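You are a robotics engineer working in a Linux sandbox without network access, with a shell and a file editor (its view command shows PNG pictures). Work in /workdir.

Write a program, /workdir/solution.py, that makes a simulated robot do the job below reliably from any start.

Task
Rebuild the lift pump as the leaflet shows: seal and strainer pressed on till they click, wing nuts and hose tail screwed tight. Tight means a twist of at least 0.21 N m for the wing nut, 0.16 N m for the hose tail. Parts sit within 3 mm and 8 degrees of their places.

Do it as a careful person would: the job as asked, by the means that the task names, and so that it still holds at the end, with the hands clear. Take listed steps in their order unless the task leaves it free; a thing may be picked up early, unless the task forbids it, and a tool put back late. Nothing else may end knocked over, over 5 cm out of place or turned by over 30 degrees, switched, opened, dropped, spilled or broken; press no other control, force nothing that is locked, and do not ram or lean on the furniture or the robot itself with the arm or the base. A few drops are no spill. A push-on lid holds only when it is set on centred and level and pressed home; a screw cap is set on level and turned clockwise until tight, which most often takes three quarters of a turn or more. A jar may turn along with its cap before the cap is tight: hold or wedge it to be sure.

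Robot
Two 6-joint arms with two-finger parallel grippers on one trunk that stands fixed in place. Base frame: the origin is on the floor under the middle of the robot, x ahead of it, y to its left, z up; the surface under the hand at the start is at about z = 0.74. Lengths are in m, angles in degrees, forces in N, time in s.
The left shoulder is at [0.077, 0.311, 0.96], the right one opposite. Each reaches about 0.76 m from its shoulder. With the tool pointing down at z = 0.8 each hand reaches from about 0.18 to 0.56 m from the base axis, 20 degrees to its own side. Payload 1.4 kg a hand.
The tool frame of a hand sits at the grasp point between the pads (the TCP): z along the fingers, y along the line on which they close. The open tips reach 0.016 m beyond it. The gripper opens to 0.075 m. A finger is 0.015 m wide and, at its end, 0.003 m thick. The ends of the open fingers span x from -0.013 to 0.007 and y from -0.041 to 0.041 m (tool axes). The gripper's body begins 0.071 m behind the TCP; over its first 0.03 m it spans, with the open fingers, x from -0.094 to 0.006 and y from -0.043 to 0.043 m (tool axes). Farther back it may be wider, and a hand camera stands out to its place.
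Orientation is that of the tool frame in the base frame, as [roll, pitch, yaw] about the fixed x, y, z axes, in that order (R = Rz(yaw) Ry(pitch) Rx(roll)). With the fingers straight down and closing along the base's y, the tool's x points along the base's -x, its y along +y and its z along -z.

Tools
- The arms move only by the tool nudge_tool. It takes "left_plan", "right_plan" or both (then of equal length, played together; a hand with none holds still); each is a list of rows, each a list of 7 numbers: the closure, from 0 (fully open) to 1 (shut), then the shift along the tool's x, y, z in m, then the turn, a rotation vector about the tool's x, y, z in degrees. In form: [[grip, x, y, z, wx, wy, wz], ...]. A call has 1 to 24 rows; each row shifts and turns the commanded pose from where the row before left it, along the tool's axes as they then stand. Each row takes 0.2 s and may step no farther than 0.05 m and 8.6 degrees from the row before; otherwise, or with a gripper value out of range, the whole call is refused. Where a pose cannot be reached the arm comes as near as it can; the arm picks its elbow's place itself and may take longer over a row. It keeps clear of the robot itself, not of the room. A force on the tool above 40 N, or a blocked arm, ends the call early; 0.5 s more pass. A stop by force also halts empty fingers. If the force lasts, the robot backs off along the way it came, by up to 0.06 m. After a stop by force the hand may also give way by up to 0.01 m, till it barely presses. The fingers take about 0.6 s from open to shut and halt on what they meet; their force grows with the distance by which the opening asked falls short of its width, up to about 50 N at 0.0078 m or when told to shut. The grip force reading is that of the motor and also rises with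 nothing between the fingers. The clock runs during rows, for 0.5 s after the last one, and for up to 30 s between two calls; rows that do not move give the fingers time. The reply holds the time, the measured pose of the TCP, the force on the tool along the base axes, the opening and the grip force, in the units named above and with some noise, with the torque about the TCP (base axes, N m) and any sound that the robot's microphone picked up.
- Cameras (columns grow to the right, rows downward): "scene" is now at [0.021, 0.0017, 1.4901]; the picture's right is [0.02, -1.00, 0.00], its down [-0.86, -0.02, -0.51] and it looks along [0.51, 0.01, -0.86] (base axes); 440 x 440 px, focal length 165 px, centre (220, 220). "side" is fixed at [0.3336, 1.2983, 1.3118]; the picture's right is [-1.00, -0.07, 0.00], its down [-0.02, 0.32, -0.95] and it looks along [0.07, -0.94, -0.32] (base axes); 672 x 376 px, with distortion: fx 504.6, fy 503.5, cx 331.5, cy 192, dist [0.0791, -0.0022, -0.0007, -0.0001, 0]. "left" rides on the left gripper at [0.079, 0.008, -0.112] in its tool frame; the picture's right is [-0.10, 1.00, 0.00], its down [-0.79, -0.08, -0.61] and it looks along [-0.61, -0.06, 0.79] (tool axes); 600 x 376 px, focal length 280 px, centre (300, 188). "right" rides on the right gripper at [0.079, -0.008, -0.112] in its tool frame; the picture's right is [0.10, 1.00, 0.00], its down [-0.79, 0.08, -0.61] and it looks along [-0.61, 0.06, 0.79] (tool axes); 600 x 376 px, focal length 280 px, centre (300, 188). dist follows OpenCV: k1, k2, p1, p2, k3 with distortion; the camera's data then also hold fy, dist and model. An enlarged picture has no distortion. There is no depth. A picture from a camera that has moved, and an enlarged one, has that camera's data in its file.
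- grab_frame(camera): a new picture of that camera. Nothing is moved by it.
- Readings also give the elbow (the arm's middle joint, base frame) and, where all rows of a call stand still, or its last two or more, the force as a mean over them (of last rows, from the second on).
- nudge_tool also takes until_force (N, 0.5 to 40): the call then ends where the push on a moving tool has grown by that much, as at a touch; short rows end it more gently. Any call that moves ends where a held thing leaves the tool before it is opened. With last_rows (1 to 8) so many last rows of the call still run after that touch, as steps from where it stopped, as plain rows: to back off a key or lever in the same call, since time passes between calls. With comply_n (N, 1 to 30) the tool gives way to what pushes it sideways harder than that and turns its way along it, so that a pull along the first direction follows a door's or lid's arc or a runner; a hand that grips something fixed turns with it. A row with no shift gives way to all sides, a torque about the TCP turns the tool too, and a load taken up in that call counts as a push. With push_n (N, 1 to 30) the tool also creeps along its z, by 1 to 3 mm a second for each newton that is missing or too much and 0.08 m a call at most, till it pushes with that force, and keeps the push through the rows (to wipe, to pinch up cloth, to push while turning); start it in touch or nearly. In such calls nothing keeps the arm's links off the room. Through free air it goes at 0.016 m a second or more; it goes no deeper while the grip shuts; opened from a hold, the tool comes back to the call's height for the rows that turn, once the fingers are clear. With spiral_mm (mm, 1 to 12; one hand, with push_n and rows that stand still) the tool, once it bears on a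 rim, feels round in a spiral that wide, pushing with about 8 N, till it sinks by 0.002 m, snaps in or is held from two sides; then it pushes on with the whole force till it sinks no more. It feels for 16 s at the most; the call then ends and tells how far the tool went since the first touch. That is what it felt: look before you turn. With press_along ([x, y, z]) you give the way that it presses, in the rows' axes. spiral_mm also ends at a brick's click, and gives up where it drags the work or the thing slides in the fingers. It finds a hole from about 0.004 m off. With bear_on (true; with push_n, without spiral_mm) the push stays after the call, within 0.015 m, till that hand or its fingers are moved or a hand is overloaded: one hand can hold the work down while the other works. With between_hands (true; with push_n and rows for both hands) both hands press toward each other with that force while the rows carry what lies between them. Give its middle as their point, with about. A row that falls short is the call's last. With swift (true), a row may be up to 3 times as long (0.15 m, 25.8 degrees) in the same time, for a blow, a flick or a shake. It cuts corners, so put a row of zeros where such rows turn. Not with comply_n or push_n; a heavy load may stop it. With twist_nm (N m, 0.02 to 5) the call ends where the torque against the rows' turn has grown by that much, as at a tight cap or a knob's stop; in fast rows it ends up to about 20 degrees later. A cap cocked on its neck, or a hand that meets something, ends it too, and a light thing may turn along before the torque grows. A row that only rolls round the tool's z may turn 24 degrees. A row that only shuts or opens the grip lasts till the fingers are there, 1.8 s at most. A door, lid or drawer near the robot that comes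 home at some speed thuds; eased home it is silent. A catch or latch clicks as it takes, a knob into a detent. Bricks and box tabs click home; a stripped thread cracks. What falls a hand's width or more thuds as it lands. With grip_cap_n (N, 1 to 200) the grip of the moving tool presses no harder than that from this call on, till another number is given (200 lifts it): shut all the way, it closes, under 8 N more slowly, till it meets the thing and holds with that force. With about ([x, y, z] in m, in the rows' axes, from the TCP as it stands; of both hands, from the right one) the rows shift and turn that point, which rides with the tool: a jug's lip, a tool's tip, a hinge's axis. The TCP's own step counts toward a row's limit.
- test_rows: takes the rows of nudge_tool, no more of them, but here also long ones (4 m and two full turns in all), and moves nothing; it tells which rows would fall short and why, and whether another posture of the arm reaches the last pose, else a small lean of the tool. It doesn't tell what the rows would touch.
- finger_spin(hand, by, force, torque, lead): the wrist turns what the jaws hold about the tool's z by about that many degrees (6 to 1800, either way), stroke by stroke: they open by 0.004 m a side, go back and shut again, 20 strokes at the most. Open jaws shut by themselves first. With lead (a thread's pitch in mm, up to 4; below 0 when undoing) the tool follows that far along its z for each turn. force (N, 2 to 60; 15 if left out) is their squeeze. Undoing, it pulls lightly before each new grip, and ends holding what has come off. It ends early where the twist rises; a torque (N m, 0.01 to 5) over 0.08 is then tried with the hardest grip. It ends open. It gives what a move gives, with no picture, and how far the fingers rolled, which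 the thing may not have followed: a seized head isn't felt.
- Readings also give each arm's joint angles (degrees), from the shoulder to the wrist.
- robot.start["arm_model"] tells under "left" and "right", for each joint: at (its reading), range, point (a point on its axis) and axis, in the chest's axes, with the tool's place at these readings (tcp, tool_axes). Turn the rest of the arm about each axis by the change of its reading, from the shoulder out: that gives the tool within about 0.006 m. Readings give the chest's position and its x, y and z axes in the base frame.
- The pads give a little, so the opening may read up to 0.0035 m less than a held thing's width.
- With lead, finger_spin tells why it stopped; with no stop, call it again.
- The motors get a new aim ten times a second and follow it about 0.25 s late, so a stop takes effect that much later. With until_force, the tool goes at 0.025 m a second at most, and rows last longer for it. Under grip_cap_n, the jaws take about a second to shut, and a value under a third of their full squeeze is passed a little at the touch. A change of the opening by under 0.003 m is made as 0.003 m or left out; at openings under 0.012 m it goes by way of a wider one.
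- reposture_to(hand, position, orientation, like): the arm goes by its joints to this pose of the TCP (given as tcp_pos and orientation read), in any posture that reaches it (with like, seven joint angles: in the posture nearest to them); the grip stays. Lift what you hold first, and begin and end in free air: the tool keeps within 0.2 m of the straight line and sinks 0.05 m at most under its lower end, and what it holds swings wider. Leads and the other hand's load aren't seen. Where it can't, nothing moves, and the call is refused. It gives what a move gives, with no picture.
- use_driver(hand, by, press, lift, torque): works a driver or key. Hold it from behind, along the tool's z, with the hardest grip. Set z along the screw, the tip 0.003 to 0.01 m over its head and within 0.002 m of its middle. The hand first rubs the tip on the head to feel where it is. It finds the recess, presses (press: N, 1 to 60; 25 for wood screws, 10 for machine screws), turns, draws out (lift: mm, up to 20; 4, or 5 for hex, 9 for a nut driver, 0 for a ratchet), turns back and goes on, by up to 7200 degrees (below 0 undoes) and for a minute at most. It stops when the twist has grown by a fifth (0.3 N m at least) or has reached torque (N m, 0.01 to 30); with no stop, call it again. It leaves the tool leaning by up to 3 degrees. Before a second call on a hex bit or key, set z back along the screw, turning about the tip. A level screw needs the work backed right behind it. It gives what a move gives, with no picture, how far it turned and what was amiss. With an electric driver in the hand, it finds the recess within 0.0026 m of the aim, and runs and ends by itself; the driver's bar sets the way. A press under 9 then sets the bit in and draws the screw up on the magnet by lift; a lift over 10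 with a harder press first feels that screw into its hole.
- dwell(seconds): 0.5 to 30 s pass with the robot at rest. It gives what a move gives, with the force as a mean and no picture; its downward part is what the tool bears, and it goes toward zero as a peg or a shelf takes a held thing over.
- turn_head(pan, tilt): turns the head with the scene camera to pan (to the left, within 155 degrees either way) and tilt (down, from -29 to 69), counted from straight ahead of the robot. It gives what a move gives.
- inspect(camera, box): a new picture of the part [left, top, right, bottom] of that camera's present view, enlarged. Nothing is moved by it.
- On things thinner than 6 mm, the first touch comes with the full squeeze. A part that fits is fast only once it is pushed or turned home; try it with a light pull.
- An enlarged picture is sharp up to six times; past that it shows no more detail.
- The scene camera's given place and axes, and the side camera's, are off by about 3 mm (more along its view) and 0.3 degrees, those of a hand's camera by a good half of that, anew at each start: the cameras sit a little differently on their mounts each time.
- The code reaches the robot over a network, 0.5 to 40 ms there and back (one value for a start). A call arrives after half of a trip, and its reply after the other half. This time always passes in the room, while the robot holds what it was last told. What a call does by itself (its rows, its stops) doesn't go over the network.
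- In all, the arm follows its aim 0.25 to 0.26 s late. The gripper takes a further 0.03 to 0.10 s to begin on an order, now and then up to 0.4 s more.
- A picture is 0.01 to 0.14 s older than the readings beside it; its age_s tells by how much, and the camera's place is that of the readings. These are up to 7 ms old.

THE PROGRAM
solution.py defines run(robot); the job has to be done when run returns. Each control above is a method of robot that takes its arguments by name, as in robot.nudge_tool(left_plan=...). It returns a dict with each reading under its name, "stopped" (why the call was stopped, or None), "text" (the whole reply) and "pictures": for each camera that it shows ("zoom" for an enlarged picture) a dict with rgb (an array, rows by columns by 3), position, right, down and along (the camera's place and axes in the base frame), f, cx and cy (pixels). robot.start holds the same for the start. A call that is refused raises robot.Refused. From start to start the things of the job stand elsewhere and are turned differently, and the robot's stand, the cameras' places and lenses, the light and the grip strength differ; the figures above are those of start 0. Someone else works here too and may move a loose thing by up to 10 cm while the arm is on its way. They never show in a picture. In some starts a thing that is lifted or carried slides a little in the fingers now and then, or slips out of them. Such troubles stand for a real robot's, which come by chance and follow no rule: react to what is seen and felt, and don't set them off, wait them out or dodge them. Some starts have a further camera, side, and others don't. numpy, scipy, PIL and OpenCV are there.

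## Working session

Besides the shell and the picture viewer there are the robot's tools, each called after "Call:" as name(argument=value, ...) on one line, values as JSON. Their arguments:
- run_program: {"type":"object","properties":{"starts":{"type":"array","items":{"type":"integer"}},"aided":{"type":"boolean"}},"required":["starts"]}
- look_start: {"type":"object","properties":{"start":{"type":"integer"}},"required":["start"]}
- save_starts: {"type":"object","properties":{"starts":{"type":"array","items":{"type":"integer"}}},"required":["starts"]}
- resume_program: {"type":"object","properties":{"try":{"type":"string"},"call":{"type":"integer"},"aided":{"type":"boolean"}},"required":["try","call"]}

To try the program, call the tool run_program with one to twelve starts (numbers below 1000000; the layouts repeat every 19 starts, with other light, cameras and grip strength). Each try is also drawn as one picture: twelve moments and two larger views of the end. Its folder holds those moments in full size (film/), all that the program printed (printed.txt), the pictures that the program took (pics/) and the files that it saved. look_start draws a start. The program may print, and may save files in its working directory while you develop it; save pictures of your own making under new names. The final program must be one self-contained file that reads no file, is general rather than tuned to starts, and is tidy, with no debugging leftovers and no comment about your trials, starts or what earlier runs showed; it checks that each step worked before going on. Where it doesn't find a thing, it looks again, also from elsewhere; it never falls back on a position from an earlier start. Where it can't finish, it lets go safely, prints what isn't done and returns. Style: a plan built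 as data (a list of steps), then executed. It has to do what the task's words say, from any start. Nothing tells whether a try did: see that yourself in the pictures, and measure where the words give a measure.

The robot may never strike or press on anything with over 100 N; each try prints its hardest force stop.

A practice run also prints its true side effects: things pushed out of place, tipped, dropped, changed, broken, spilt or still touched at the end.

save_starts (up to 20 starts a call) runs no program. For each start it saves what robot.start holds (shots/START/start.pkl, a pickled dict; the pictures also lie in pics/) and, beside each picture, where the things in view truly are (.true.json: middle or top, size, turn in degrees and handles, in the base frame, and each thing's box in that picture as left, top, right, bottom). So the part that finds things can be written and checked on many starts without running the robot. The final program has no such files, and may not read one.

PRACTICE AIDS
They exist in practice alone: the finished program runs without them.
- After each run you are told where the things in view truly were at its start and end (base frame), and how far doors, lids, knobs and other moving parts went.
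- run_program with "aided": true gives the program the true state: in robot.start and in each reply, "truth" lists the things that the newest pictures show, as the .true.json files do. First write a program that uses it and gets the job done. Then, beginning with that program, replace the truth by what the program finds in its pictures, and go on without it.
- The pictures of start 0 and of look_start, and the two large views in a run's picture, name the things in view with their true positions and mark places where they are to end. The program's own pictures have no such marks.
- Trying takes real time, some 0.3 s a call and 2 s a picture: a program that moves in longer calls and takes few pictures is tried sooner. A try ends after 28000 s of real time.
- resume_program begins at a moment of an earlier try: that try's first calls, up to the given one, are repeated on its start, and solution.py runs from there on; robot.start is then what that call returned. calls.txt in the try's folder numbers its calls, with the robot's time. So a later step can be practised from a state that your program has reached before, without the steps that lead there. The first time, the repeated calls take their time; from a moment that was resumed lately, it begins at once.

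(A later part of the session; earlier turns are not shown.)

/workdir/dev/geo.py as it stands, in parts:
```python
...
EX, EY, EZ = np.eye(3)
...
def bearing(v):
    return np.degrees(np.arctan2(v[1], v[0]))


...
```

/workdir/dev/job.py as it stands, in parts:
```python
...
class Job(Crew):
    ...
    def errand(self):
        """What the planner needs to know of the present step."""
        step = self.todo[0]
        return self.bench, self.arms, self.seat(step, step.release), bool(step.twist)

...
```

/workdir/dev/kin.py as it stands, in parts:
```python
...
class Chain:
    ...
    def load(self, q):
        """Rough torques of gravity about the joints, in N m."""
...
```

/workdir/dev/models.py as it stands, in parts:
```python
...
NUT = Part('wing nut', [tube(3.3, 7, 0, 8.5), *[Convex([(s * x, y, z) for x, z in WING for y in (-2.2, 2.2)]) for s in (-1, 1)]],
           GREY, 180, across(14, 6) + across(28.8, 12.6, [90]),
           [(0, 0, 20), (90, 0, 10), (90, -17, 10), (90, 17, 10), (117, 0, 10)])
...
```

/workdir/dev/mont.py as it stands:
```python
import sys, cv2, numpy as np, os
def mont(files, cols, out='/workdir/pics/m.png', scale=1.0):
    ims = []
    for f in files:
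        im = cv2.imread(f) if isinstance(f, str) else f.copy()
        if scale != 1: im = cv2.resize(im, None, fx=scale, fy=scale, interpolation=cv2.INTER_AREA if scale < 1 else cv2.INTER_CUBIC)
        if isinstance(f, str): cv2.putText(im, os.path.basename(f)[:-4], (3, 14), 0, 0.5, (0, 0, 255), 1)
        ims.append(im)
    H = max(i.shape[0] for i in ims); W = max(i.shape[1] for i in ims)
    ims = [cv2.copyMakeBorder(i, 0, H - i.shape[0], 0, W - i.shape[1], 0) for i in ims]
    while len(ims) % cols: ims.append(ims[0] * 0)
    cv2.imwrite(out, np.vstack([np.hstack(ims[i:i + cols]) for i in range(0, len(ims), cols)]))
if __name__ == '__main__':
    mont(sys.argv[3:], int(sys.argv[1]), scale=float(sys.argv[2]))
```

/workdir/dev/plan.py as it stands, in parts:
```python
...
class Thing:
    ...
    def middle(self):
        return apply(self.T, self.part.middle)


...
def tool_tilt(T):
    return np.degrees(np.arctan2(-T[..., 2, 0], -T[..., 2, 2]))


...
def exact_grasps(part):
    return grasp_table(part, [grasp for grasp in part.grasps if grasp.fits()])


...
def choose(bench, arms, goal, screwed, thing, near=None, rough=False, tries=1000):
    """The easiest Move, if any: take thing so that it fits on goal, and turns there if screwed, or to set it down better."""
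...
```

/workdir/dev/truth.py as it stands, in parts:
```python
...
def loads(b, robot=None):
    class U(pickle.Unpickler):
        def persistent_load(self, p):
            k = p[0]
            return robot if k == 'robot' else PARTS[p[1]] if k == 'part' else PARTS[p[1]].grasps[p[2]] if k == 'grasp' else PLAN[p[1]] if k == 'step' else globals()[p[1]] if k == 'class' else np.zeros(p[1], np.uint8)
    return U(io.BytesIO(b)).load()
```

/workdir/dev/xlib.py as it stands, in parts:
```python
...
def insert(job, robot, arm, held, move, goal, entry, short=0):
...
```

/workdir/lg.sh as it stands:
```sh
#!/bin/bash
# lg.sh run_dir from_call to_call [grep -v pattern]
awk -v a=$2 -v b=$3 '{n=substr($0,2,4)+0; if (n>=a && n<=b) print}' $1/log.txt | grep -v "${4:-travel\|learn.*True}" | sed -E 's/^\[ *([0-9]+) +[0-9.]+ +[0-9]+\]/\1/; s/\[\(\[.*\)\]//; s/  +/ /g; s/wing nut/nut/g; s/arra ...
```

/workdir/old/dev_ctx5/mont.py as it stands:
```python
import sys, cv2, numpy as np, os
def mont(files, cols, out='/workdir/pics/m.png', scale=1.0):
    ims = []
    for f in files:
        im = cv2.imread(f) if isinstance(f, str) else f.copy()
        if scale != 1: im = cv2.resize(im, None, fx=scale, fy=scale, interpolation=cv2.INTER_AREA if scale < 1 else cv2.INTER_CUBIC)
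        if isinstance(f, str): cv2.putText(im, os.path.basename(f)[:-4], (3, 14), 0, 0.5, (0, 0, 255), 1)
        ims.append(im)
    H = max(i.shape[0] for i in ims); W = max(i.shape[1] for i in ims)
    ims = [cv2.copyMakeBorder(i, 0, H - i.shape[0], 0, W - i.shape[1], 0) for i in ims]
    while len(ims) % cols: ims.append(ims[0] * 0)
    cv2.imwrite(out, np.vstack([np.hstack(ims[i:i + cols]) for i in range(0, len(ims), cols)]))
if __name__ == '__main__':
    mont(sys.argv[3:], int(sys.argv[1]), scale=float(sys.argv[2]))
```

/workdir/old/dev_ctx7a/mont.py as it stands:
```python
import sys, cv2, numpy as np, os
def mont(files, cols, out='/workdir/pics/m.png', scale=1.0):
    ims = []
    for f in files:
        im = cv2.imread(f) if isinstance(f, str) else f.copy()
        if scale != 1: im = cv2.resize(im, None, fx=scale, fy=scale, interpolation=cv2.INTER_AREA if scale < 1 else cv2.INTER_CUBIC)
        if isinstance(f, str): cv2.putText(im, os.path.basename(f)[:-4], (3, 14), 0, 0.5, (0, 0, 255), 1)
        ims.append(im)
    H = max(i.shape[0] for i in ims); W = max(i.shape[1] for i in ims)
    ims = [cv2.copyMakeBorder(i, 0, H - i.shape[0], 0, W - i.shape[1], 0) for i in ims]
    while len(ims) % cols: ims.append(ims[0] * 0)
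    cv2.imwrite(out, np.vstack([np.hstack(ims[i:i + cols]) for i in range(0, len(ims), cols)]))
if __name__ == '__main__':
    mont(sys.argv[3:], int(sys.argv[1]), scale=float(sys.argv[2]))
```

View /workdir/pics/m.png

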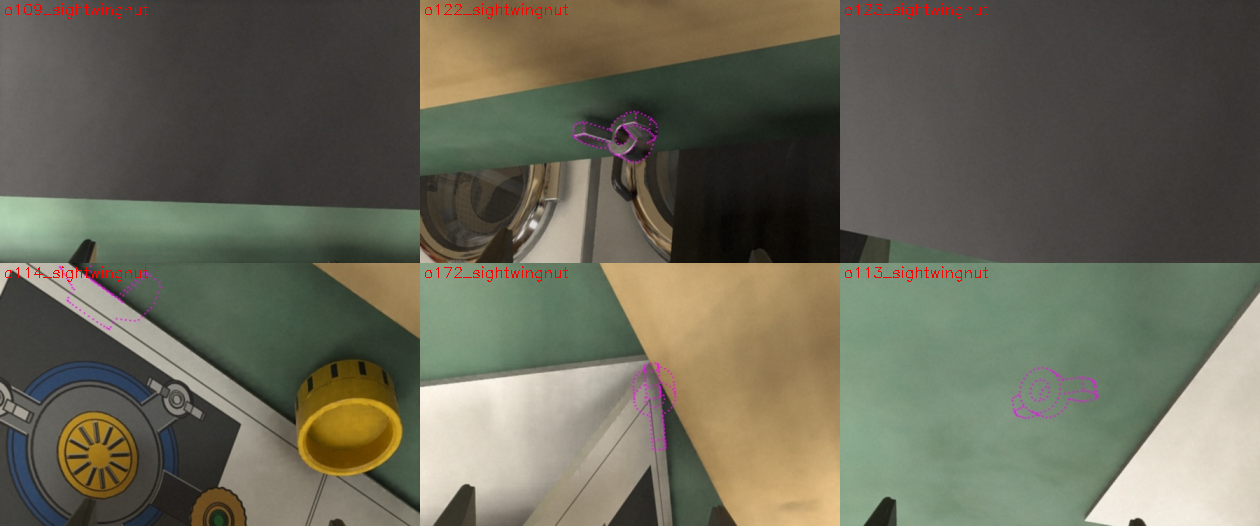

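View /workdir/runs/029_start54/o108_survey.jpg

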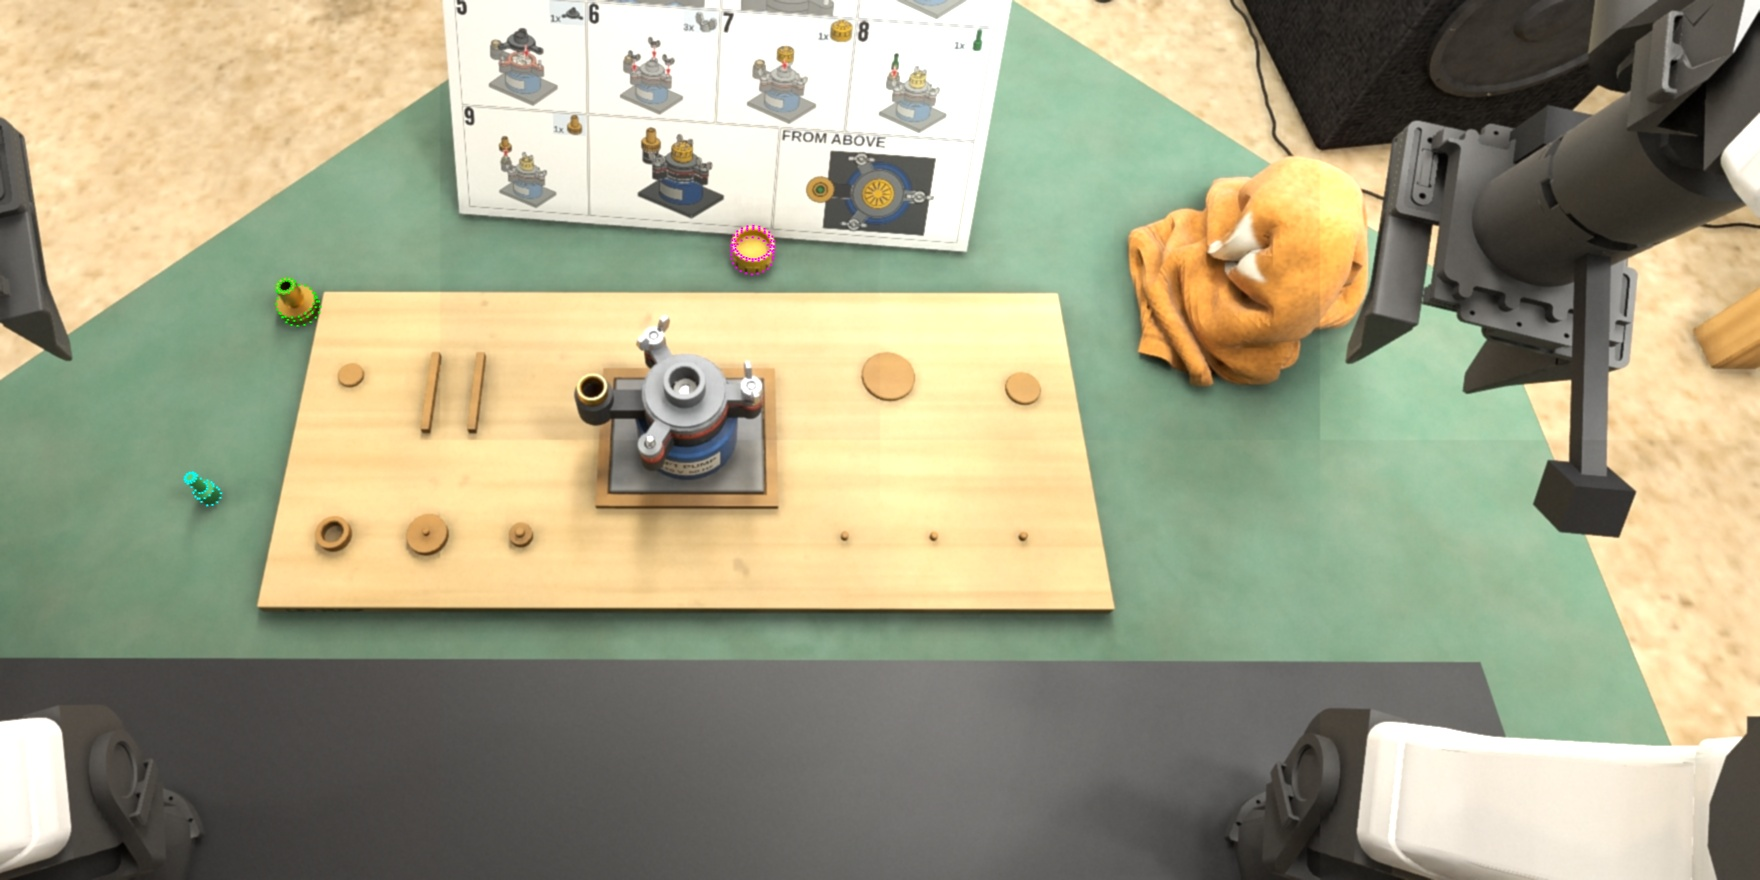

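```bash
cd /workdir && cat dev/vw.py dev/sc.py; W=230 ./lg.sh runs/029_start54 433 480 'learn.*True|lag|settle|feel_in' | grep -v "learn.*True\|travel" | head -30; cat > t46.py <<'E'
import sys; sys.path.insert(0,'/workdir/dev')
from off import *
def tl(T): return 'p %s yaw %4.0f tilt %3.0f side %3.0f' % (T[:3,3].round(), bearing(np.cross(T[:3, 1], EZ)), tool_tilt(T), np.degrees(np.arcsin(T[2, 1])))
job = loads(open('runs/029_start54/ck_5_1.pkl','rb').read())['job']
b = job.bench
for t in b.loose: print(t.part.name, t.middle.round(1), t.T[2,:3].round(2))
thing = b.loose[0]
print(b.mishaps.__len__())
m = choose(*job.errand(), thing); print(m and (m.cost, tl(m.start), m.direct, m.grasp.width, m.grasp.spot))
m = choose(*job.errand(), thing, tries=5000); print(m and (m.cost, tl(m.start), m.direct, m.grasp.width, m.grasp.spot))
grasps, G, detour = exact_grasps(NUT)
print(len(grasps), np.isfinite(detour).sum())
im = np.clip(b.open_ground*2+128,0,255).astype(np.uint8)[::-1,::-1]
cv2.imwrite('pics/m.png', np.hstack([cv2.resize(im,None,fx=4,fy=4,interpolation=0), cv2.resize(((b.open_ground>0)*127+b.table*127).astype(np.uint8)[::-1,::-1],None,fx=4,fy=4,interpolation=0)]))
E
OMP_NUM_THREADS=1 python3 t46.py
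```

```text
import sys; sys.path.insert(0,'/workdir/dev')
from off import *
BYNAME = {p.name: p for p in PARTS}
def all_views():
    out = {}
    for f in sorted(glob.glob('/workdir/runs/0[23]*_start*/views.pkl')): out[int(f.split('start')[1].split('/')[0])] = f
    return dict(sorted(out.items()))
import sys; sys.path.insert(0,'/workdir/dev')
from off import *
def scene_data(i):
    d = '021' if i == 8 or i >= 10 else '020'
    return pickle.load(open(f'/workdir/runs/{d}_start{i}/scene.pkl', 'rb'))
def mosaic(i):
    D = scene_data(i); w = D['wide']
    rgb = cv2.resize(w['rgb'], None, fx=5, fy=5, interpolation=cv2.INTER_CUBIC)
    for bx, s in D['tiles']:
        g = w['rgb'][bx[1]:bx[3], bx[0]:bx[2]].mean((0,1)) / s['rgb'].mean((0,1))
        rgb[5*bx[1]:5*bx[3], 5*bx[0]:5*bx[2]] = np.clip(cv2.resize(s['rgb'], (365, 365), interpolation=cv2.INTER_AREA) * g, 0, 255)
    b = np.array([t[0] for t in D['tiles']]); lo = b[:, :2].min(0); hi = b[:, 2:].max(0)
    shot = dict(rgb=rgb[5*lo[1]:5*hi[1], 5*lo[0]:5*hi[0]], f=5*w['f'], cx=5*(w['cx']-lo[0]), cy=5*(w['cy']-lo[1]))
    return Picture(shot, camera_pose(w)), D['truth']
433 sight True nut mid [402. 124.4 760.9] tilt 93 yaw -50 moved [-0.11 1.58 0.47 1.23 0.79 0.71] ['0.30/0.77/0.60'] o082
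433 choose ('left', 'p [399.3 125.6 771.5] yaw -36 tilt 10 side 0', 'w 23/39', ([-1, 0, 11]), 'detour', 'rough', 'c33 1.1s')
433 TAKE nut mid [402. 124.4 760.9] tilt 93 yaw -50
436 sight True nut mid [401. 123.3 760.5] tilt 93 yaw -48 moved [-1.18 -0.98 -0.29 0.62 -0.18 1.5 ] ['0.39/0.44/0.46'] o083
437 grip left 0.0 -> 17.7
439 held False nut 0.25 [0. 0. 0. 0. 0. 0.] open 17.7 world nut mid [400.2 124. 799.3] tilt 93 yaw -50 o084
439 SET DOWN
446 set down nut mid [375. 125. 761.] tilt 90 yaw 64
446 LOCATE nut
451 sight True nut mid [376.6 128.8 760.6] tilt 92 yaw 75 moved [ 1. 2.23 -0.03 -16.49 8.85 10.51] ['0.20/0.67/0.42', '0.41/0.69/0.66'] o085
451 choose ('left', 'p [377.5 128.3 771.6] yaw -12 tilt -0 side 0', 'w 28/44', ([ 1, 0, 11]), 'detour', 'rough', 'c33 0.6s')
454 sight True nut mid [376.7 128.7 760. ] tilt 94 yaw 75 moved [ 0.16 -0.06 -0.29 0.93 1.27 -0.13] ['0.31/0.68/0.57'] o086
454 choose ('left', 'p [377.7 127.6 771. ] yaw 0 tilt -0 side 0', 'w 28/44', ([ 1, 0, 11]), 'detour', 'rough', 'c34 0.5s')
454 TAKE nut mid [376.7 128.7 760. ] tilt 94 yaw 75
457 sight True nut mid [376.9 129.3 760. ] tilt 93 yaw 76 moved [ 0.08 0.37 -0.15 0.46 -0.55 0.89] ['0.39/0.49/0.50'] o087
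458 grip left 0.0 -> 27.3
460 held True nut 0.46 [-0.23 -0.42 -0.74 -0.11 -3.55 -0.99] open 27.3 world nut mid [377.6 129. 798.2] tilt 91 yaw 76 o088
460 SET DOWN
467 set down nut mid [ 350. -150. 763.5] tilt 0 yaw 25
467 LOCATE nut
472 sight True nut mid [ 346.1 -141.6 763.5] tilt 1 yaw 17 moved [-3.9 8.33 -0.02 -0.6 -0.1 -8.49] ['0.23/0.46/0.29', '0.26/0.40/0.29'] o089
472 choose ('left', 'p [ 345.3 -138.7 777.2] yaw -73 tilt 21 side -0', 'w 29/45', ([ 1, 0, 11]), 'direct', '', 'c2 0.1s')
476 sight True nut mid [ 345.7 -143. 763.6] tilt 1 yaw 26 moved [-0.44 -1.4 0.08 0.08 0.13 9.52] ['0.42/0.27/0.39'] o090
476 choose ('left', 'p [ 343.3 -138.1 771.1] yaw -64 tilt 20 side -0', 'w 29/45', ([-3.5, 0. , 6. ]), 'direct', '', 'c1 0.1s')
476 TAKE nut mid [ 345.7 -143. 763.6] tilt 1 yaw 26
479 sight True nut mid [ 345.8 -143. 763.2] tilt 1 yaw 29 moved [ 0.22 0. -0.39 -0.11 -0.26 2.43] ['0.40/0.14/0.29'] o091
480 grip left 0.0 -> 28.8
wing nut [423.1  77.  760.9] [ 0.31  0.95 -0.01]
strainer [511.5 -29.9 751.1] [ 0.  0. -1.]
hose tail [454.1 324.9 771.8] [ 0.01 -0.    1.  ]
poppet [304.6 365.9 759. ] [0. 0. 1.]
1
(np.float64(53.75747519741457), 'p [418.  78. 774.] yaw   38 tilt   0 side -18', np.False_, 28.8, array([ 0. ,  0. , 13.5]))
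(np.float64(53.75747519741457), 'p [418.  78. 774.] yaw   38 tilt   0 side -18', np.False_, 28.8, array([ 0. ,  0. , 13.5]))
622 611
```

View /workdir/pics/m.png

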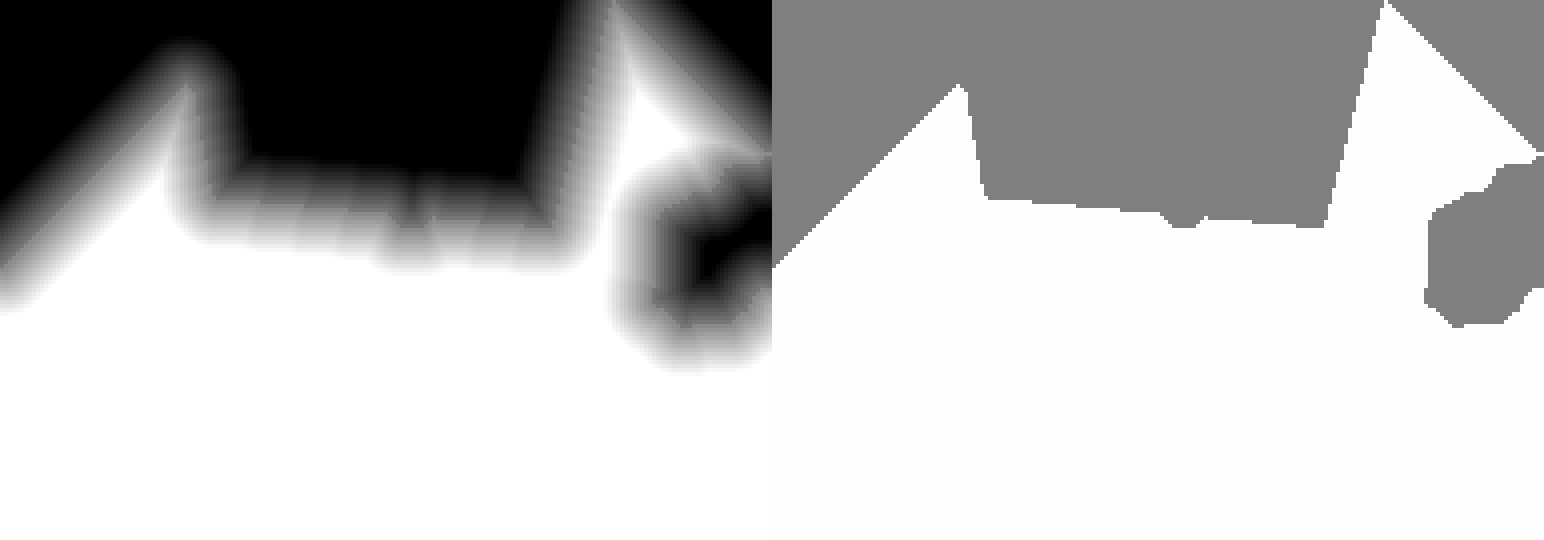

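```bash
cd /workdir && grep -n "STEP\|!!" runs/029_start52/log.txt | cut -c1-150; grep -i leaflet all_truth.txt | head -20 | cut -c1-200
```

```text
31:[  41   62.3  107]  STEP 0 seal again 0
64:[  84  104.1  165]  STEP 1 impeller again 0
96:[ 129  153.3  249]  STEP 2 gasket again 0
119:[ 157  179.8  293]  STEP 3 cover again 0
142:[ 187  211.8  336]  STEP 4 wing nut again 0
216:[ 295  406.8  876]     !! run Stopped stopped in row 20 (right hand): the torque grew by the amount asked; the commanded pose is now the measured 
226:[ 306  414.7  899]  STEP 5 wing nut again 0
265:[ 354  476.8  989]     !! run Stopped the arm fell short
271:[ 366  493.4 1002]  STEP 5 wing nut again 1
282:[ 380  516.2 1037]    !! run Stopped stopped in row 4 (right hand): the held thing left the tool; the commanded pose is now the measured one
284:[ 384  523.2 1046]  STEP 5 wing nut again 2
353:[ 488  709.9 1493]     !! run Stopped stopped in row 10 (right hand): the torque grew by the amount asked; the commanded pose is now the measured 
363:[ 499  722.1 1543]     !! run Stopped stopped in row 4 (right hand): the torque grew by the amount asked; the commanded pose is now the measured o
374:[ 511  730.8 1570]  STEP 6 wing nut again 0
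399:[ 541  775.8 1634]     !! run Stopped stopped in row 17 (right hand): the held thing left the tool; the commanded pose is now the measured one
401:[ 545  781.5 1638]  STEP 6 wing nut again 1
466:[ 640  944.5 1909]    !! run Stopped stopped in row 11 (right hand): the held thing left the tool; the commanded pose is now the measured one
468:[ 645  951.6 1920]  STEP 6 wing nut again 2
487:[ 673 1008.3 2045]     !! run Stopped stopped in row 4 (right hand): the torque grew by the amount asked; the commanded pose is now the measured o
504:[ 691 1020.8 2148]  STEP 7 strainer again 0
537:[ 736 1070.1 2222]  STEP 8 poppet again 0
560:[ 763 1095.8 2262]  STEP 9 hose tail again 0
572:[ 775 1109.9 2274]   !! take Trouble the fingers missed the hose tail
574:[ 779 1115.2 2278]  STEP 9 hose tail again 1
624:[ 848 1219.0 2525]     !! run Stopped stopped in row 4 (left hand): the torque grew by the amount asked; the commanded pose is now the measured on
   tail 0.512 0.251 0.772 131 0;   strainer 0.489 0.061 0.765 -13 0;   leaflet 0.662 -0.006 0.873 -94 0;   cover 0.332 -0.224 0.766 -43 0;   motor 0.395 0.03 0.797 -90 0;   poppet 0.244 0.236 0.759 -8
   tail 0.488 0.271 0.772 -66 0;   strainer 0.239 -0.072 0.751 -6 0;   leaflet 0.666 0.012 0.873 -91 0;{'name': 'orange t-shirt', 'centre': [0.534, -0.422, 0.777], 'corners': [[0.582, -0.34, 0.746], [
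   tail 0.491 0.267 0.763 156 30;   strainer 0.313 -0.086 0.765 -179 0;   leaflet 0.633 -0.025 0.873 -84 0;   cover 0.201 0.006 0.761 -167 14;   motor 0.345 0.03 0.797 -90 0;   poppet 0.254 0.362 0.75
   tail 0.339 0.279 0.772 -145 0;   strainer 0.557 -0.058 0.765 73 0;   leaflet 0.713 -0.011 0.873 -92 0;{'name': 'orange t-shirt', 'centre': [0.584, -0.422, 0.777], 'corners': [[0.632, -0.34, 0.746],
   tail 0.477 0.265 0.772 177 0;   strainer 0.504 -0.252 0.765 60 0;   leaflet 0.679 -0.025 0.873 -90 0;{'name': 'orange t-shirt', 'centre': [0.534, -0.422, 0.777], 'corners': [[0.582, -0.34, 0.746], 
   tail 0.462 0.331 0.758 40 0;   strainer 0.511 -0.03 0.751 -139 180;   leaflet 0.629 -0.004 0.873 -95 0;{'name': 'orange t-shirt', 'centre': [0.484, -0.422, 0.777], 'corners': [[0.532, -0.34, 0.746]
   tail 0.359 0.355 0.752 -100 107;   strainer 0.37 -0.099 0.765 98 0;   leaflet 0.671 -0.027 0.873 -80 0;{'name': 'orange t-shirt', 'centre': [0.534, -0.422, 0.777], 'corners': [[0.582, -0.34, 0.746]
   tail 0.331 0.244 0.772 -14 0;   strainer 0.308 -0.353 0.751 41 0;   leaflet 0.662 -0.093 0.873 -91 0;{'name': 'orange t-shirt', 'centre': [0.534, -0.472, 0.777], 'corners': [[0.582, -0.39, 0.746], 
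```

```bash
cd /workdir && grep -n "STEP\|!!" runs/029_start38/log.txt | cut -c1-150; grep -h "<" runs/029_start{38,52,54}/log.txt | sed -E 's/^\[[^]]*\] +//' | sed -E 's/[0-9.]+/N/g' | cut -c1-220 | sort | uniq -c | sort -rn | head -30
```

```text
31:[  39   61.6  117]  STEP 0 seal again 0
64:[  83  109.7  177]  STEP 1 impeller again 0
96:[ 128  157.4  251]  STEP 2 gasket again 0
119:[ 155  182.5  290]  STEP 3 cover again 0
130:[ 166  198.1  306]    !! run Stopped the arm fell short
132:[ 171  205.2  311]  STEP 3 cover again 1
136:[ 174  208.8  314]  STEP 4 wing nut again 0
255:[ 352  494.5  872]     !! run Stopped stopped in row 8 (right hand): the torque grew by the amount asked; the commanded pose is now the measured o
266:[ 364  502.8  899]  STEP 5 wing nut again 0
371:[ 520  757.0 1371]     !! run Stopped stopped in row 10 (left hand): the torque grew by the amount asked; the commanded pose is now the measured o
382:[ 532  765.0 1399]  STEP 6 wing nut again 0
484:[ 682 1006.0 1809]     !! run Stopped stopped in row 17 (left hand): the torque grew by the amount asked; the commanded pose is now the measured o
494:[ 693 1013.6 1828]  STEP 7 strainer again 0
517:[ 722 1048.5 1869]  !! carry_out Trouble the strainer is not home
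519:[ 725 1054.0 1873]  STEP 7 strainer again 1
532:[ 741 1074.4 1901]   !! locate Trouble there is no view of that place
534:[ 744 1078.8 1903]  STEP 7 strainer again 2
550:[ 763 1103.7 1939]   !! locate Trouble there is no view of that place
552:[ 766 1108.5 1942]  STEP 7 strainer again 3
568:[ 785 1133.3 1976]   !! locate Trouble there is no view of that place
570:[ 788 1137.7 1979]  STEP 7 strainer again 4
583:[ 803 1159.1 2010]   !! locate Trouble there is no view of that place
      5 <nudge_tool {'twist_nm': N, 'swift': True}> stopped in row N (right hand): the torque grew by the amount asked; the commanded pose is now the measured one
      5 <nudge_tool {'twist_nm': N, 'swift': True}> stopped in row N (left hand): the torque grew by the amount asked; the commanded pose is now the measured one
      4 <nudge_tool {}> heard: snap
      2 <nudge_tool {'swift': True}> stopped in row N (right hand): the held thing left the tool; the commanded pose is now the measured one
      1 <nudge_tool {}> stopped in row N (right hand): the held thing left the tool; the commanded pose is now the measured one
      1 <nudge_tool {}> right hand out of reach, approached as far as the arm can: row N (row N: the arm would meet the robot's body; short by N m and N degrees)
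      1 <nudge_tool {}> right hand out of reach, approached as far as the arm can: row N (row N: the arm can't take that pose from this posture; short by N m and N degrees)
```

```bash
cd /workdir && W=260 ./lg.sh runs/029_start52 340 384 'learn.*True'; echo ....; W=260 ./lg.sh runs/029_start52 480 545 'learn.*True' | grep -v "choose\|sight"; echo ...; sed -n 400,504p runs/029_start52/log.txt | grep -v "learn" | sed -E 's/^\[ *([0-9]+) +[0-9.]+ +[0-9]+\]/\1/; s/  +/ /g' | cut -c1-200
```

```text
340 grip right 0.0 -> 28.4
342 held True nut 0.45 [-0.19 0.06 0.05 1.4 -0.82 2.28] open 28.4 world nut mid [395.3 -1.3 802.2] tilt 1 yaw -55 o067
342 PUT ON
342 travel right p [534.4 -11.5 881.1] yaw 77 tilt 29 side 0
345 held True nut 0.42 [-0.1 0.03 0.27 0.38 0.23 0.59] open 28.4 world nut mid [534.2 -6.4 870.8] tilt 0 yaw -16 o068
348 held True nut 0.41 [-0.12 0.03 0.21 -0.68 -0.22 -1.33] open 28.4 world nut mid [534.6 -8.5 855. ] tilt 0 yaw -15 o069
351 settle [-0.25 -0.13 -1.42 0.02 0.32 0.17] tries 3
352 feel_in True [-0.14 0.42 -0.26] calls 1 F [3.3, 0.4, 2.4]
353 started p [534.5 -12. 857.2] yaw 78 tilt 29 side 0 -> p [529.4 -4.4 857.3] yaw -18 tilt 30 side 0 z 83.6
354 <nudge_tool {}> right hand out of reach, approached as far as the arm can: row 1 (row 1: the arm can't take that pose from this posture; short by 0.0 m and 3.0 degrees)
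354 !! run Stopped the arm fell short
354 RECOVER
357 SET DOWN
357 travel right p [395.9 -29.1 799.7] yaw 43 tilt 25 side -0
365 set down nut mid [400. -25. 763.5] tilt 0 yaw -49
366 STEP 5 nut again 1
367 travel right p [502. -25.2 929.4] yaw 32 tilt 30 side 0
370 on seat nut True 0.34 [ 0.18 -0.27 6.7 0.16 -0.46 72.04] 0.7] yaw 31 tilt 30 side 0 o070
370 SCREW
371 travel right p [536.3 -11.1 886.9] yaw 97 tilt 40 side 0
375 on seat nut True 0.29 [ 0.15 0.12 6.68 -0.64 -0.07 69.18] 8. ] yaw 97 tilt 40 side 1 o071
379 on seat nut True 0.33 [ 0.22 0.23 6.38 0.14 1.17 136.63] .5] yaw 97 tilt 40 side -0 o072
380 <nudge_tool {'swift': True}> stopped in row 4 (right hand): the held thing left the tool; the commanded pose is now the measured one
380 !! run Stopped stopped in row 4 (right hand): the held thing left the tool; the commanded pose is now the measured one
380 RECOVER
384 STEP 5 nut again 2
....
481 on seat nut True 0.34 [ 0.44 -0.02 1.28 1.43 -0.69 59.49] .5] yaw 92 tilt 35 side -0 o094
483 lag 0.33 twist 0.06 open 12.6 wring -0.14
483 tighten False
486 on seat nut True 0.37 [ 0.19 0.06 1.12 0.82 -1.36 151.94] .5] yaw 92 tilt 35 side -0 o095
488 <nudge_tool {'twist_nm': 0.15, 'swift': True}> stopped in row 10 (right hand): the torque grew by the amount asked; the commanded pose is now the measured one
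488 !! run Stopped stopped in row 10 (right hand): the torque grew by the amount asked; the commanded pose is now the measured one
489 lag 1.60 twist 0.25 open 28.4 wring 0.13
490 lag 2.30 twist 0.18 open 28.4 wring 0.26
491 lag 2.14 twist 0.17 open 28.4 wring 0.24
492 lag 0.40 twist -0.17 open 28.4 wring -0.13
493 lag 0.19 twist -0.02 open 42.4 wring -0.17
494 tighten False
497 on seat nut True 0.31 [ 0.12 -0. 0.92 1.18 -0.15 58.51] .4] yaw 92 tilt 35 side -0 o096
499 <nudge_tool {'twist_nm': 0.15, 'swift': True}> stopped in row 4 (right hand): the torque grew by the amount asked; the commanded pose is now the measured one
499 !! run Stopped stopped in row 4 (right hand): the torque grew by the amount asked; the commanded pose is now the measured one
500 lag 1.55 twist 0.21 open 12.0 wring 0.12
501 lag 2.29 twist 0.36 open 12.0 wring 0.28
502 lag 2.34 twist 0.35 open 12.0 wring 0.29
503 lag 2.42 twist 0.54 open 12.0 wring 0.30
504 lag 2.94 twist 0.47 open 12.0 wring 0.41
505 lag 0.58 twist 0.04 open 12.0 wring -0.09
506 lag 0.53 twist 0.03 open 41.8 wring -0.10
507 tighten True
511 on seat nut True 0.28 [-0.06 0.08 0.92 -0.99 1.86 42.91] .7] yaw 23 tilt 35 side -0 o097
511 STEP 6 nut again 0
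511 LOCATE nut
512 travel right p [392.8 -29.6 855. ] yaw 39 tilt 10 side 0
526 SURVEY board [497.55 -27.45 754. ] -0.0 o099
526 strainer mid [601.2 45.6 765.1] tilt 1 yaw -5
526 hose tail mid [428.7 305.9 757.8] tilt 0 yaw -2
526 poppet mid [607.4 203.9 773. ] tilt 0 yaw -7
526 nut mid [ 404.5 -266.8 761.1] tilt 88 yaw 108
526 runners-up [('nut', ([ 595., -305., 760.]))]
526 travel right p [ 410.6 -265.5 853.9] yaw 5 tilt -0 side 0
531 travel right p [ 405.4 -266.1 816.9] yaw 12 tilt -0 side -0
533 TAKE nut mid [ 404.4 -266.9 760.8] tilt 93 yaw 109
538 grip right 0.0 -> 27.6
540 held True nut 0.38 [-0.89 0.19 1.28 -1.61 -1.49 -0.41] open 27.6 world nut mid [ 406.4 -266.9 798.9] tilt 91 yaw 109 o103
540 SET DOWN
540 travel right p [392.8 -6.6 797.8] yaw 43 tilt 55 side 0
541 <nudge_tool {}> stopped in row 17 (right hand): the held thing left the tool; the commanded pose is now the measured one
541 !! run Stopped stopped in row 17 (right hand): the held thing left the tool; the commanded pose is now the measured one
541 RECOVER
545 STEP 6 nut again 1
...
541 RECOVER
545 STEP 6 wing nut again 1
546 travel right p [439.5 -19. 934.9] yaw 36 tilt 20 side 0
549 on seat wing nut False 0.19 [ 0.21 -0.42 -6.12 2.78 1.77 -1.82] 5.9] yaw 36 tilt 20 side 0 [] o104_seat
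549 LOCATE wing nut
559 SURVEY board [497.55 -27.45 754. ] -0.0 o105_survey
559 strainer mid [600.7 45.6 765.7] tilt 1 yaw -5
559 hose tail mid [428.7 305.9 757.8] tilt 0 yaw 4
559 poppet mid [607.4 203.9 773. ] tilt 0 yaw -22
559 wing nut mid [392.2 -22.4 760.9] tilt 92 yaw 23
559 runners-up [('strainer', array([356., 97., 764.])), ('wing nut', array([ 594., -305., 760.]))]
559 travel right p [384.5 -26. 853.7] yaw 40 tilt 10 side 0
563 sight True wing nut mid [391.9 -23.1 761.2] tilt 89 yaw 24 moved [-0.37 -0.69 -0.11 -3.45 1.72 0.75] ['0.37/0.75/0.57', '0.37/0.71/0.62'] [([533.0, -8.0, 840.0], 45.0, 0), ([389.0, -25.0, 761.0], 
563 choose ('right', 'p [392.1 -30.2 773.3] yaw -66 tilt -29 side 13', 'w 29/39', array([-3. , 0. , 12.5]), 'detour', '', 'c30 0.5s')
564 travel right p [392.1 -30.2 818.3] yaw -66 tilt -29 side 13
566 sight True wing nut mid [393.1 -22.4 761.1] tilt 91 yaw 22 moved [ 1.53 0.84 0.25 4.19 -4.4 -2.02] ['0.31/0.67/0.55'] o107_sightwingnut
566 choose ('right', 'p [395.8 -29.7 768.9] yaw 108 tilt 50 side -0', 'w 28/44', array([ 1, 0, 11]), 'detour', 'rough', 'c32 0.9s')
567 travel right p [395.8 -29.7 813.9] yaw 108 tilt 50 side -0
570 sight True wing nut mid [391.8 -21.7 760.6] tilt 90 yaw 24 moved [-1.59 0.6 -0.67 -0.77 -0.88 1.62] ['0.34/0.42/0.40'] o108_sightwingnut
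570 choose ('right', 'p [394.5 -28.9 768.4] yaw 108 tilt 50 side -0', 'w 28/44', array([ 1, 0, 11]), 'detour', 'rough', 'c24 1.1s')
570 TAKE wing nut mid [391.8 -21.7 760.6] tilt 90 yaw 24
573 sight True wing nut mid [391. -20. 760.4] tilt 90 yaw 25 moved [-0.9 1.6 -0.28 -0.65 -0.27 0.72] ['0.35/0.25/0.32'] o109_sightwingnut
575 grip right 0.0 -> 12.0
577 held True wing nut 0.35 [-8.87 -2.6 2.1 -1.36 9.64 -2.51] open 12.0 world wing nut mid [390.6 -12.3 807.1] tilt 77 yaw 112 [([533.0, -8.0, 840.0], 45.0, 0), ([388.0, -25.0, 816.0], 166.0, 79), ([4
577 SET DOWN
577 travel right p [401. 19.5 803.9] yaw 133 tilt -20 side -0
584 set down wing nut mid [400. 25. 763.5] tilt 0 yaw 135
584 LOCATE wing nut
585 travel right p [393.2 19.8 855. ] yaw 44 tilt 10 side 0
589 sight True wing nut mid [394.1 29.2 763.4] tilt 0 yaw 152 moved [-5.93 4.13 -0.11 -0.3 -0.04 17.34] ['0.15/0.36/0.20', '0.34/0.36/0.36'] [([533.0, -8.0, 840.0], 45.0, 0), ([391.0, 26.0, 763.0], 15
589 choose ('right', 'p [391.5 24.5 771. ] yaw 62 tilt 20 side -0', 'w 29/45', array([-3.5, 0. , 6. ]), 'direct', '', 'c1 0.1s')
590 travel right p [391.5 24.5 816. ] yaw 62 tilt 20 side -0
592 sight True wing nut mid [394.9 28.7 763.2] tilt 0 yaw 152 moved [ 0.88 -0.47 -0.15 0.22 -0.03 -0.33] ['0.39/0.28/0.37'] o112_sightwingnut
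592 choose ('right', 'p [392.6 24.3 774.1] yaw 62 tilt 20 side -0', 'w 29/45', array([-2, 0, 9]), 'direct', '', 'c1 0.1s')
592 TAKE wing nut mid [394.9 28.7 763.2] tilt 0 yaw 152
595 sight True wing nut mid [395.6 29.5 762.8] tilt 1 yaw 151 moved [ 0.79 0.89 -0.42 0.58 -0.57 -0.84] ['0.36/0.23/0.31'] o113_sightwingnut
597 grip right 0.0 -> 28.6
599 held True wing nut 0.41 [-0.82 0.13 -1.17 0.79 -0.44 2.01] open 28.6 world wing nut mid [394.1 28.9 801. ] tilt 0 yaw -30 [([533.0, -8.0, 840.0], 45.0, 0), ([391.0, 25.0, 801.0], 152.0, 1), ([495.
599 PUT ON
599 travel right p [462.7 -9.5 880.7] yaw 126 tilt 20 side 0
602 held True wing nut 0.36 [-0.17 0.1 0.33 -1.33 -0.33 -2.26] open 28.6 world wing nut mid [459.1 -5.6 870.8] tilt 1 yaw 37 o115_heldwingnut
605 held True wing nut 0.40 [ 0.24 -0.06 -0.39 0.87 0.38 2.5 ] open 28.6 world wing nut mid [460.5 -5.9 856.3] tilt 0 yaw 33 o116_heldwingnut
608 settle [ 0.08 -0.39 2.32 0.05 -0.19 -0.03] tries 3
612 feel_in True [-0.68 1.48 -1.91] calls 4 F [7.9, 4.5, 3.5]
613 started p [462.5 -9.5 856.5] yaw 126 tilt 20 side -0 -> p [457. -2.8 854.5] yaw -54 tilt 19 side -1 z 81.5
617 on seat wing nut True 0.35 [ 0.05 0.06 5.84 0.81 0.58 36.05] 1] yaw -54 tilt 20 side -1 [([457.0, -8.0, 846.0], 36.0, 0)] o117_seat
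617 SCREW
618 travel right p [461.5 -6.8 886.6] yaw 146 tilt 10 side 0
623 on seat wing nut True 0.47 [-0.11 -0.32 6.4 -0.17 -0.41 35.7 ] ] yaw 146 tilt 10 side -0 [([457.0, -8.0, 846.0], 36.0, 0)] o118_seat
627 on seat wing nut True 0.41 [-0.21 -0.01 5.7 -0.09 0.07 1.76] 3] yaw 146 tilt 10 side -0 [([456.0, -8.0, 845.0], -179.0, 0)] o119_seat
631 on seat wing nut True 0.36 [-0.28 -0.06 5.13 0.54 -0.23 -2.56] .3] yaw 146 tilt 10 side 0 [([457.0, -8.0, 845.0], -2.0, 0)] o120_seat
635 on seat wing nut True 0.37 [-0.28 -0.28 4.95 -0.12 -0.14 1.54] 9] yaw 146 tilt 10 side -0 [([456.0, -8.0, 844.0], -179.0, 0)] o121_seat
639 on seat wing nut True 0.40 [-0.04 0.07 4.25 -0.26 0.14 -0.24] 3] yaw 146 tilt 10 side -0 [([457.0, -8.0, 844.0], -1.0, 0)] o122_seat
640 <nudge_tool {'swift': True}> stopped in row 11 (right hand): the held thing left the tool; the commanded pose is now the measured one
640 !! run Stopped stopped in row 11 (right hand): the held thing left the tool; the commanded pose is now the measured one
640 RECOVER
645 STEP 6 wing nut again 2
646 travel right p [439.5 -19. 934.9] yaw 36 tilt 20 side 0
649 on seat wing nut True 0.41 [ 0.06 -0.05 4.18 -0.47 0.34 168.44] 5.6] yaw 36 tilt 20 side 0 [([457.0, -8.0, 844.0], -11.0, 0)] o123_seat
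649 SCREW
650 travel right p [461.5 -6.8 884.9] yaw 146 tilt 10 side 0
654 on seat wing nut True 0.37 [ -0.13 -0.01 3.92 1.92 0.59 168.04] .3] yaw 146 tilt 10 side 0 [([457.0, -8.0, 844.0], -11.0, 0)] o124_seat
658 on seat wing nut True 0.38 [-0.11 -0.06 3.71 -0.05 0.14 1.88] 5] yaw 146 tilt 10 side -0 [([457.0, -8.0, 843.0], -179.0, 0)] o125_seat
662 on seat wing nut True 0.37 [-0.25 -0.08 3.2 -0.03 0.85 -1.97] .7] yaw 146 tilt 10 side 0 [([457.0, -8.0, 843.0], -2.0, 0)] o126_seat
666 on seat wing nut True 0.41 [-0.2 -0.23 2.49 -0.28 0.04 9.72] 2] yaw 146 tilt 10 side -0 [([457.0, -8.0, 842.0], -171.0, 0)] o127_seat
668 lag 0.48 twist 0.09 open 28.4 wring -0.09
668 tighten False
671 on seat wing nut True 0.44 [ 0.2 0.25 2.87 -0.49 0.25 10.64] .8] yaw 146 tilt 10 side 0 [([457.0, -8.0, 842.0], 11.0, 0)] o128_seat
673 <nudge_tool {'twist_nm': 0.15, 'swift': True}> stopped in row 4 (right hand): the torque grew by the amount asked; the commanded pose is now the measured one
673 !! run Stopped stopped in row 4 (right hand): the torque grew by the amount asked; the commanded pose is now the measured one
674 lag 1.20 twist 0.10 open 28.4 wring 0.04
675 lag 2.41 twist 0.25 open 28.4 wring 0.25
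676 lag 1.15 twist 0.07 open 28.4 wring 0.03
677 lag 0.79 twist 0.08 open 28.4 wring -0.04
678 lag 1.06 twist 0.09 open 28.4 wring 0.01
679 lag 0.82 twist 0.06 open 28.4 wring -0.03
680 lag 0.99 twist 0.04 open 28.4 wring -0.00
681 lag 1.09 twist 0.11 open 28.4 wring 0.02
682 lag 1.59 twist 0.26 open 28.4 wring 0.11
683 lag 2.14 twist 0.24 open 28.4 wring 0.20
684 lag 2.95 twist 0.34 open 28.4 wring 0.35
685 lag 0.29 twist 0.05 open 28.4 wring -0.13
686 lag 0.60 twist 0.13 open 42.2 wring -0.07
687 tighten True
691 on seat wing nut True 0.42 [ -0.23 0.22 2.18 -0.13 0.27 137.13] 0. ] yaw 46 tilt 11 side 1 [([456.0, -8.0, 842.0], -43.0, 0)] o129_seat
691 STEP 7 strainer again 0
```

```bash
cd /workdir && python3 - <<'E'
import json,glob
for i in (0,16,15,7):
    for f in glob.glob(f'shots/{i}/pics/*scene*.true.json'):
        d=json.load(open(f))
        d=d if isinstance(d,list) else d.get('things',d)
        for t in d:
            if 'leaflet' in t['name'] or 'shirt' in t['name']: print(i,t)
E
python3 dev/mont.py 2 1 shots/16/pics/*side*.png shots/7/pics/*side*.png shots/0/pics/*side*.png shots/15/pics/*side*.png 2>&1 | tail -1; ls shots/16/pics
```

```text
16 {'name': 'lift pump leaflet', 'centre': [0.629, -0.004, 0.873], 'size': [0.42, 0.193, 0.265], 'yaw': -95.0, 'tilt': 0, 'foot_top_z': [0.74, 1.005], 'box': [195, 113, 277, 189]}
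16 {'name': 'orange t-shirt', 'centre': [0.484, -0.422, 0.777], 'corners': [[0.532, -0.34, 0.746], [0.423, -0.328, 0.745], [0.449, -0.496, 0.742], [0.558, -0.51, 0.742]], 'top_z': 0.865, 'own_corners': [[0.412, -0.421, 0.741], [0.483, -0.408, 0.742], [0.536, -0.511, 0.741], [0.435, -0.348, 0.742]], 'lies_open': 0.18, 'neck': [0.573, -0.433, 0.745], 'box': [296, 175, 335, 213]}
7 {'name': 'lift pump leaflet', 'centre': [0.633, -0.025, 0.873], 'size': [0.42, 0.193, 0.265], 'yaw': -84.0, 'tilt': 0, 'foot_top_z': [0.74, 1.005], 'box': [225, 93, 367, 195]}
000_left.json
000_left.png
000_left.true.json
000_right.json
000_right.png
000_right.true.json
000_scene.json
000_scene.png
000_scene.true.json
000_side.json
000_side.png
000_side.true.json
```

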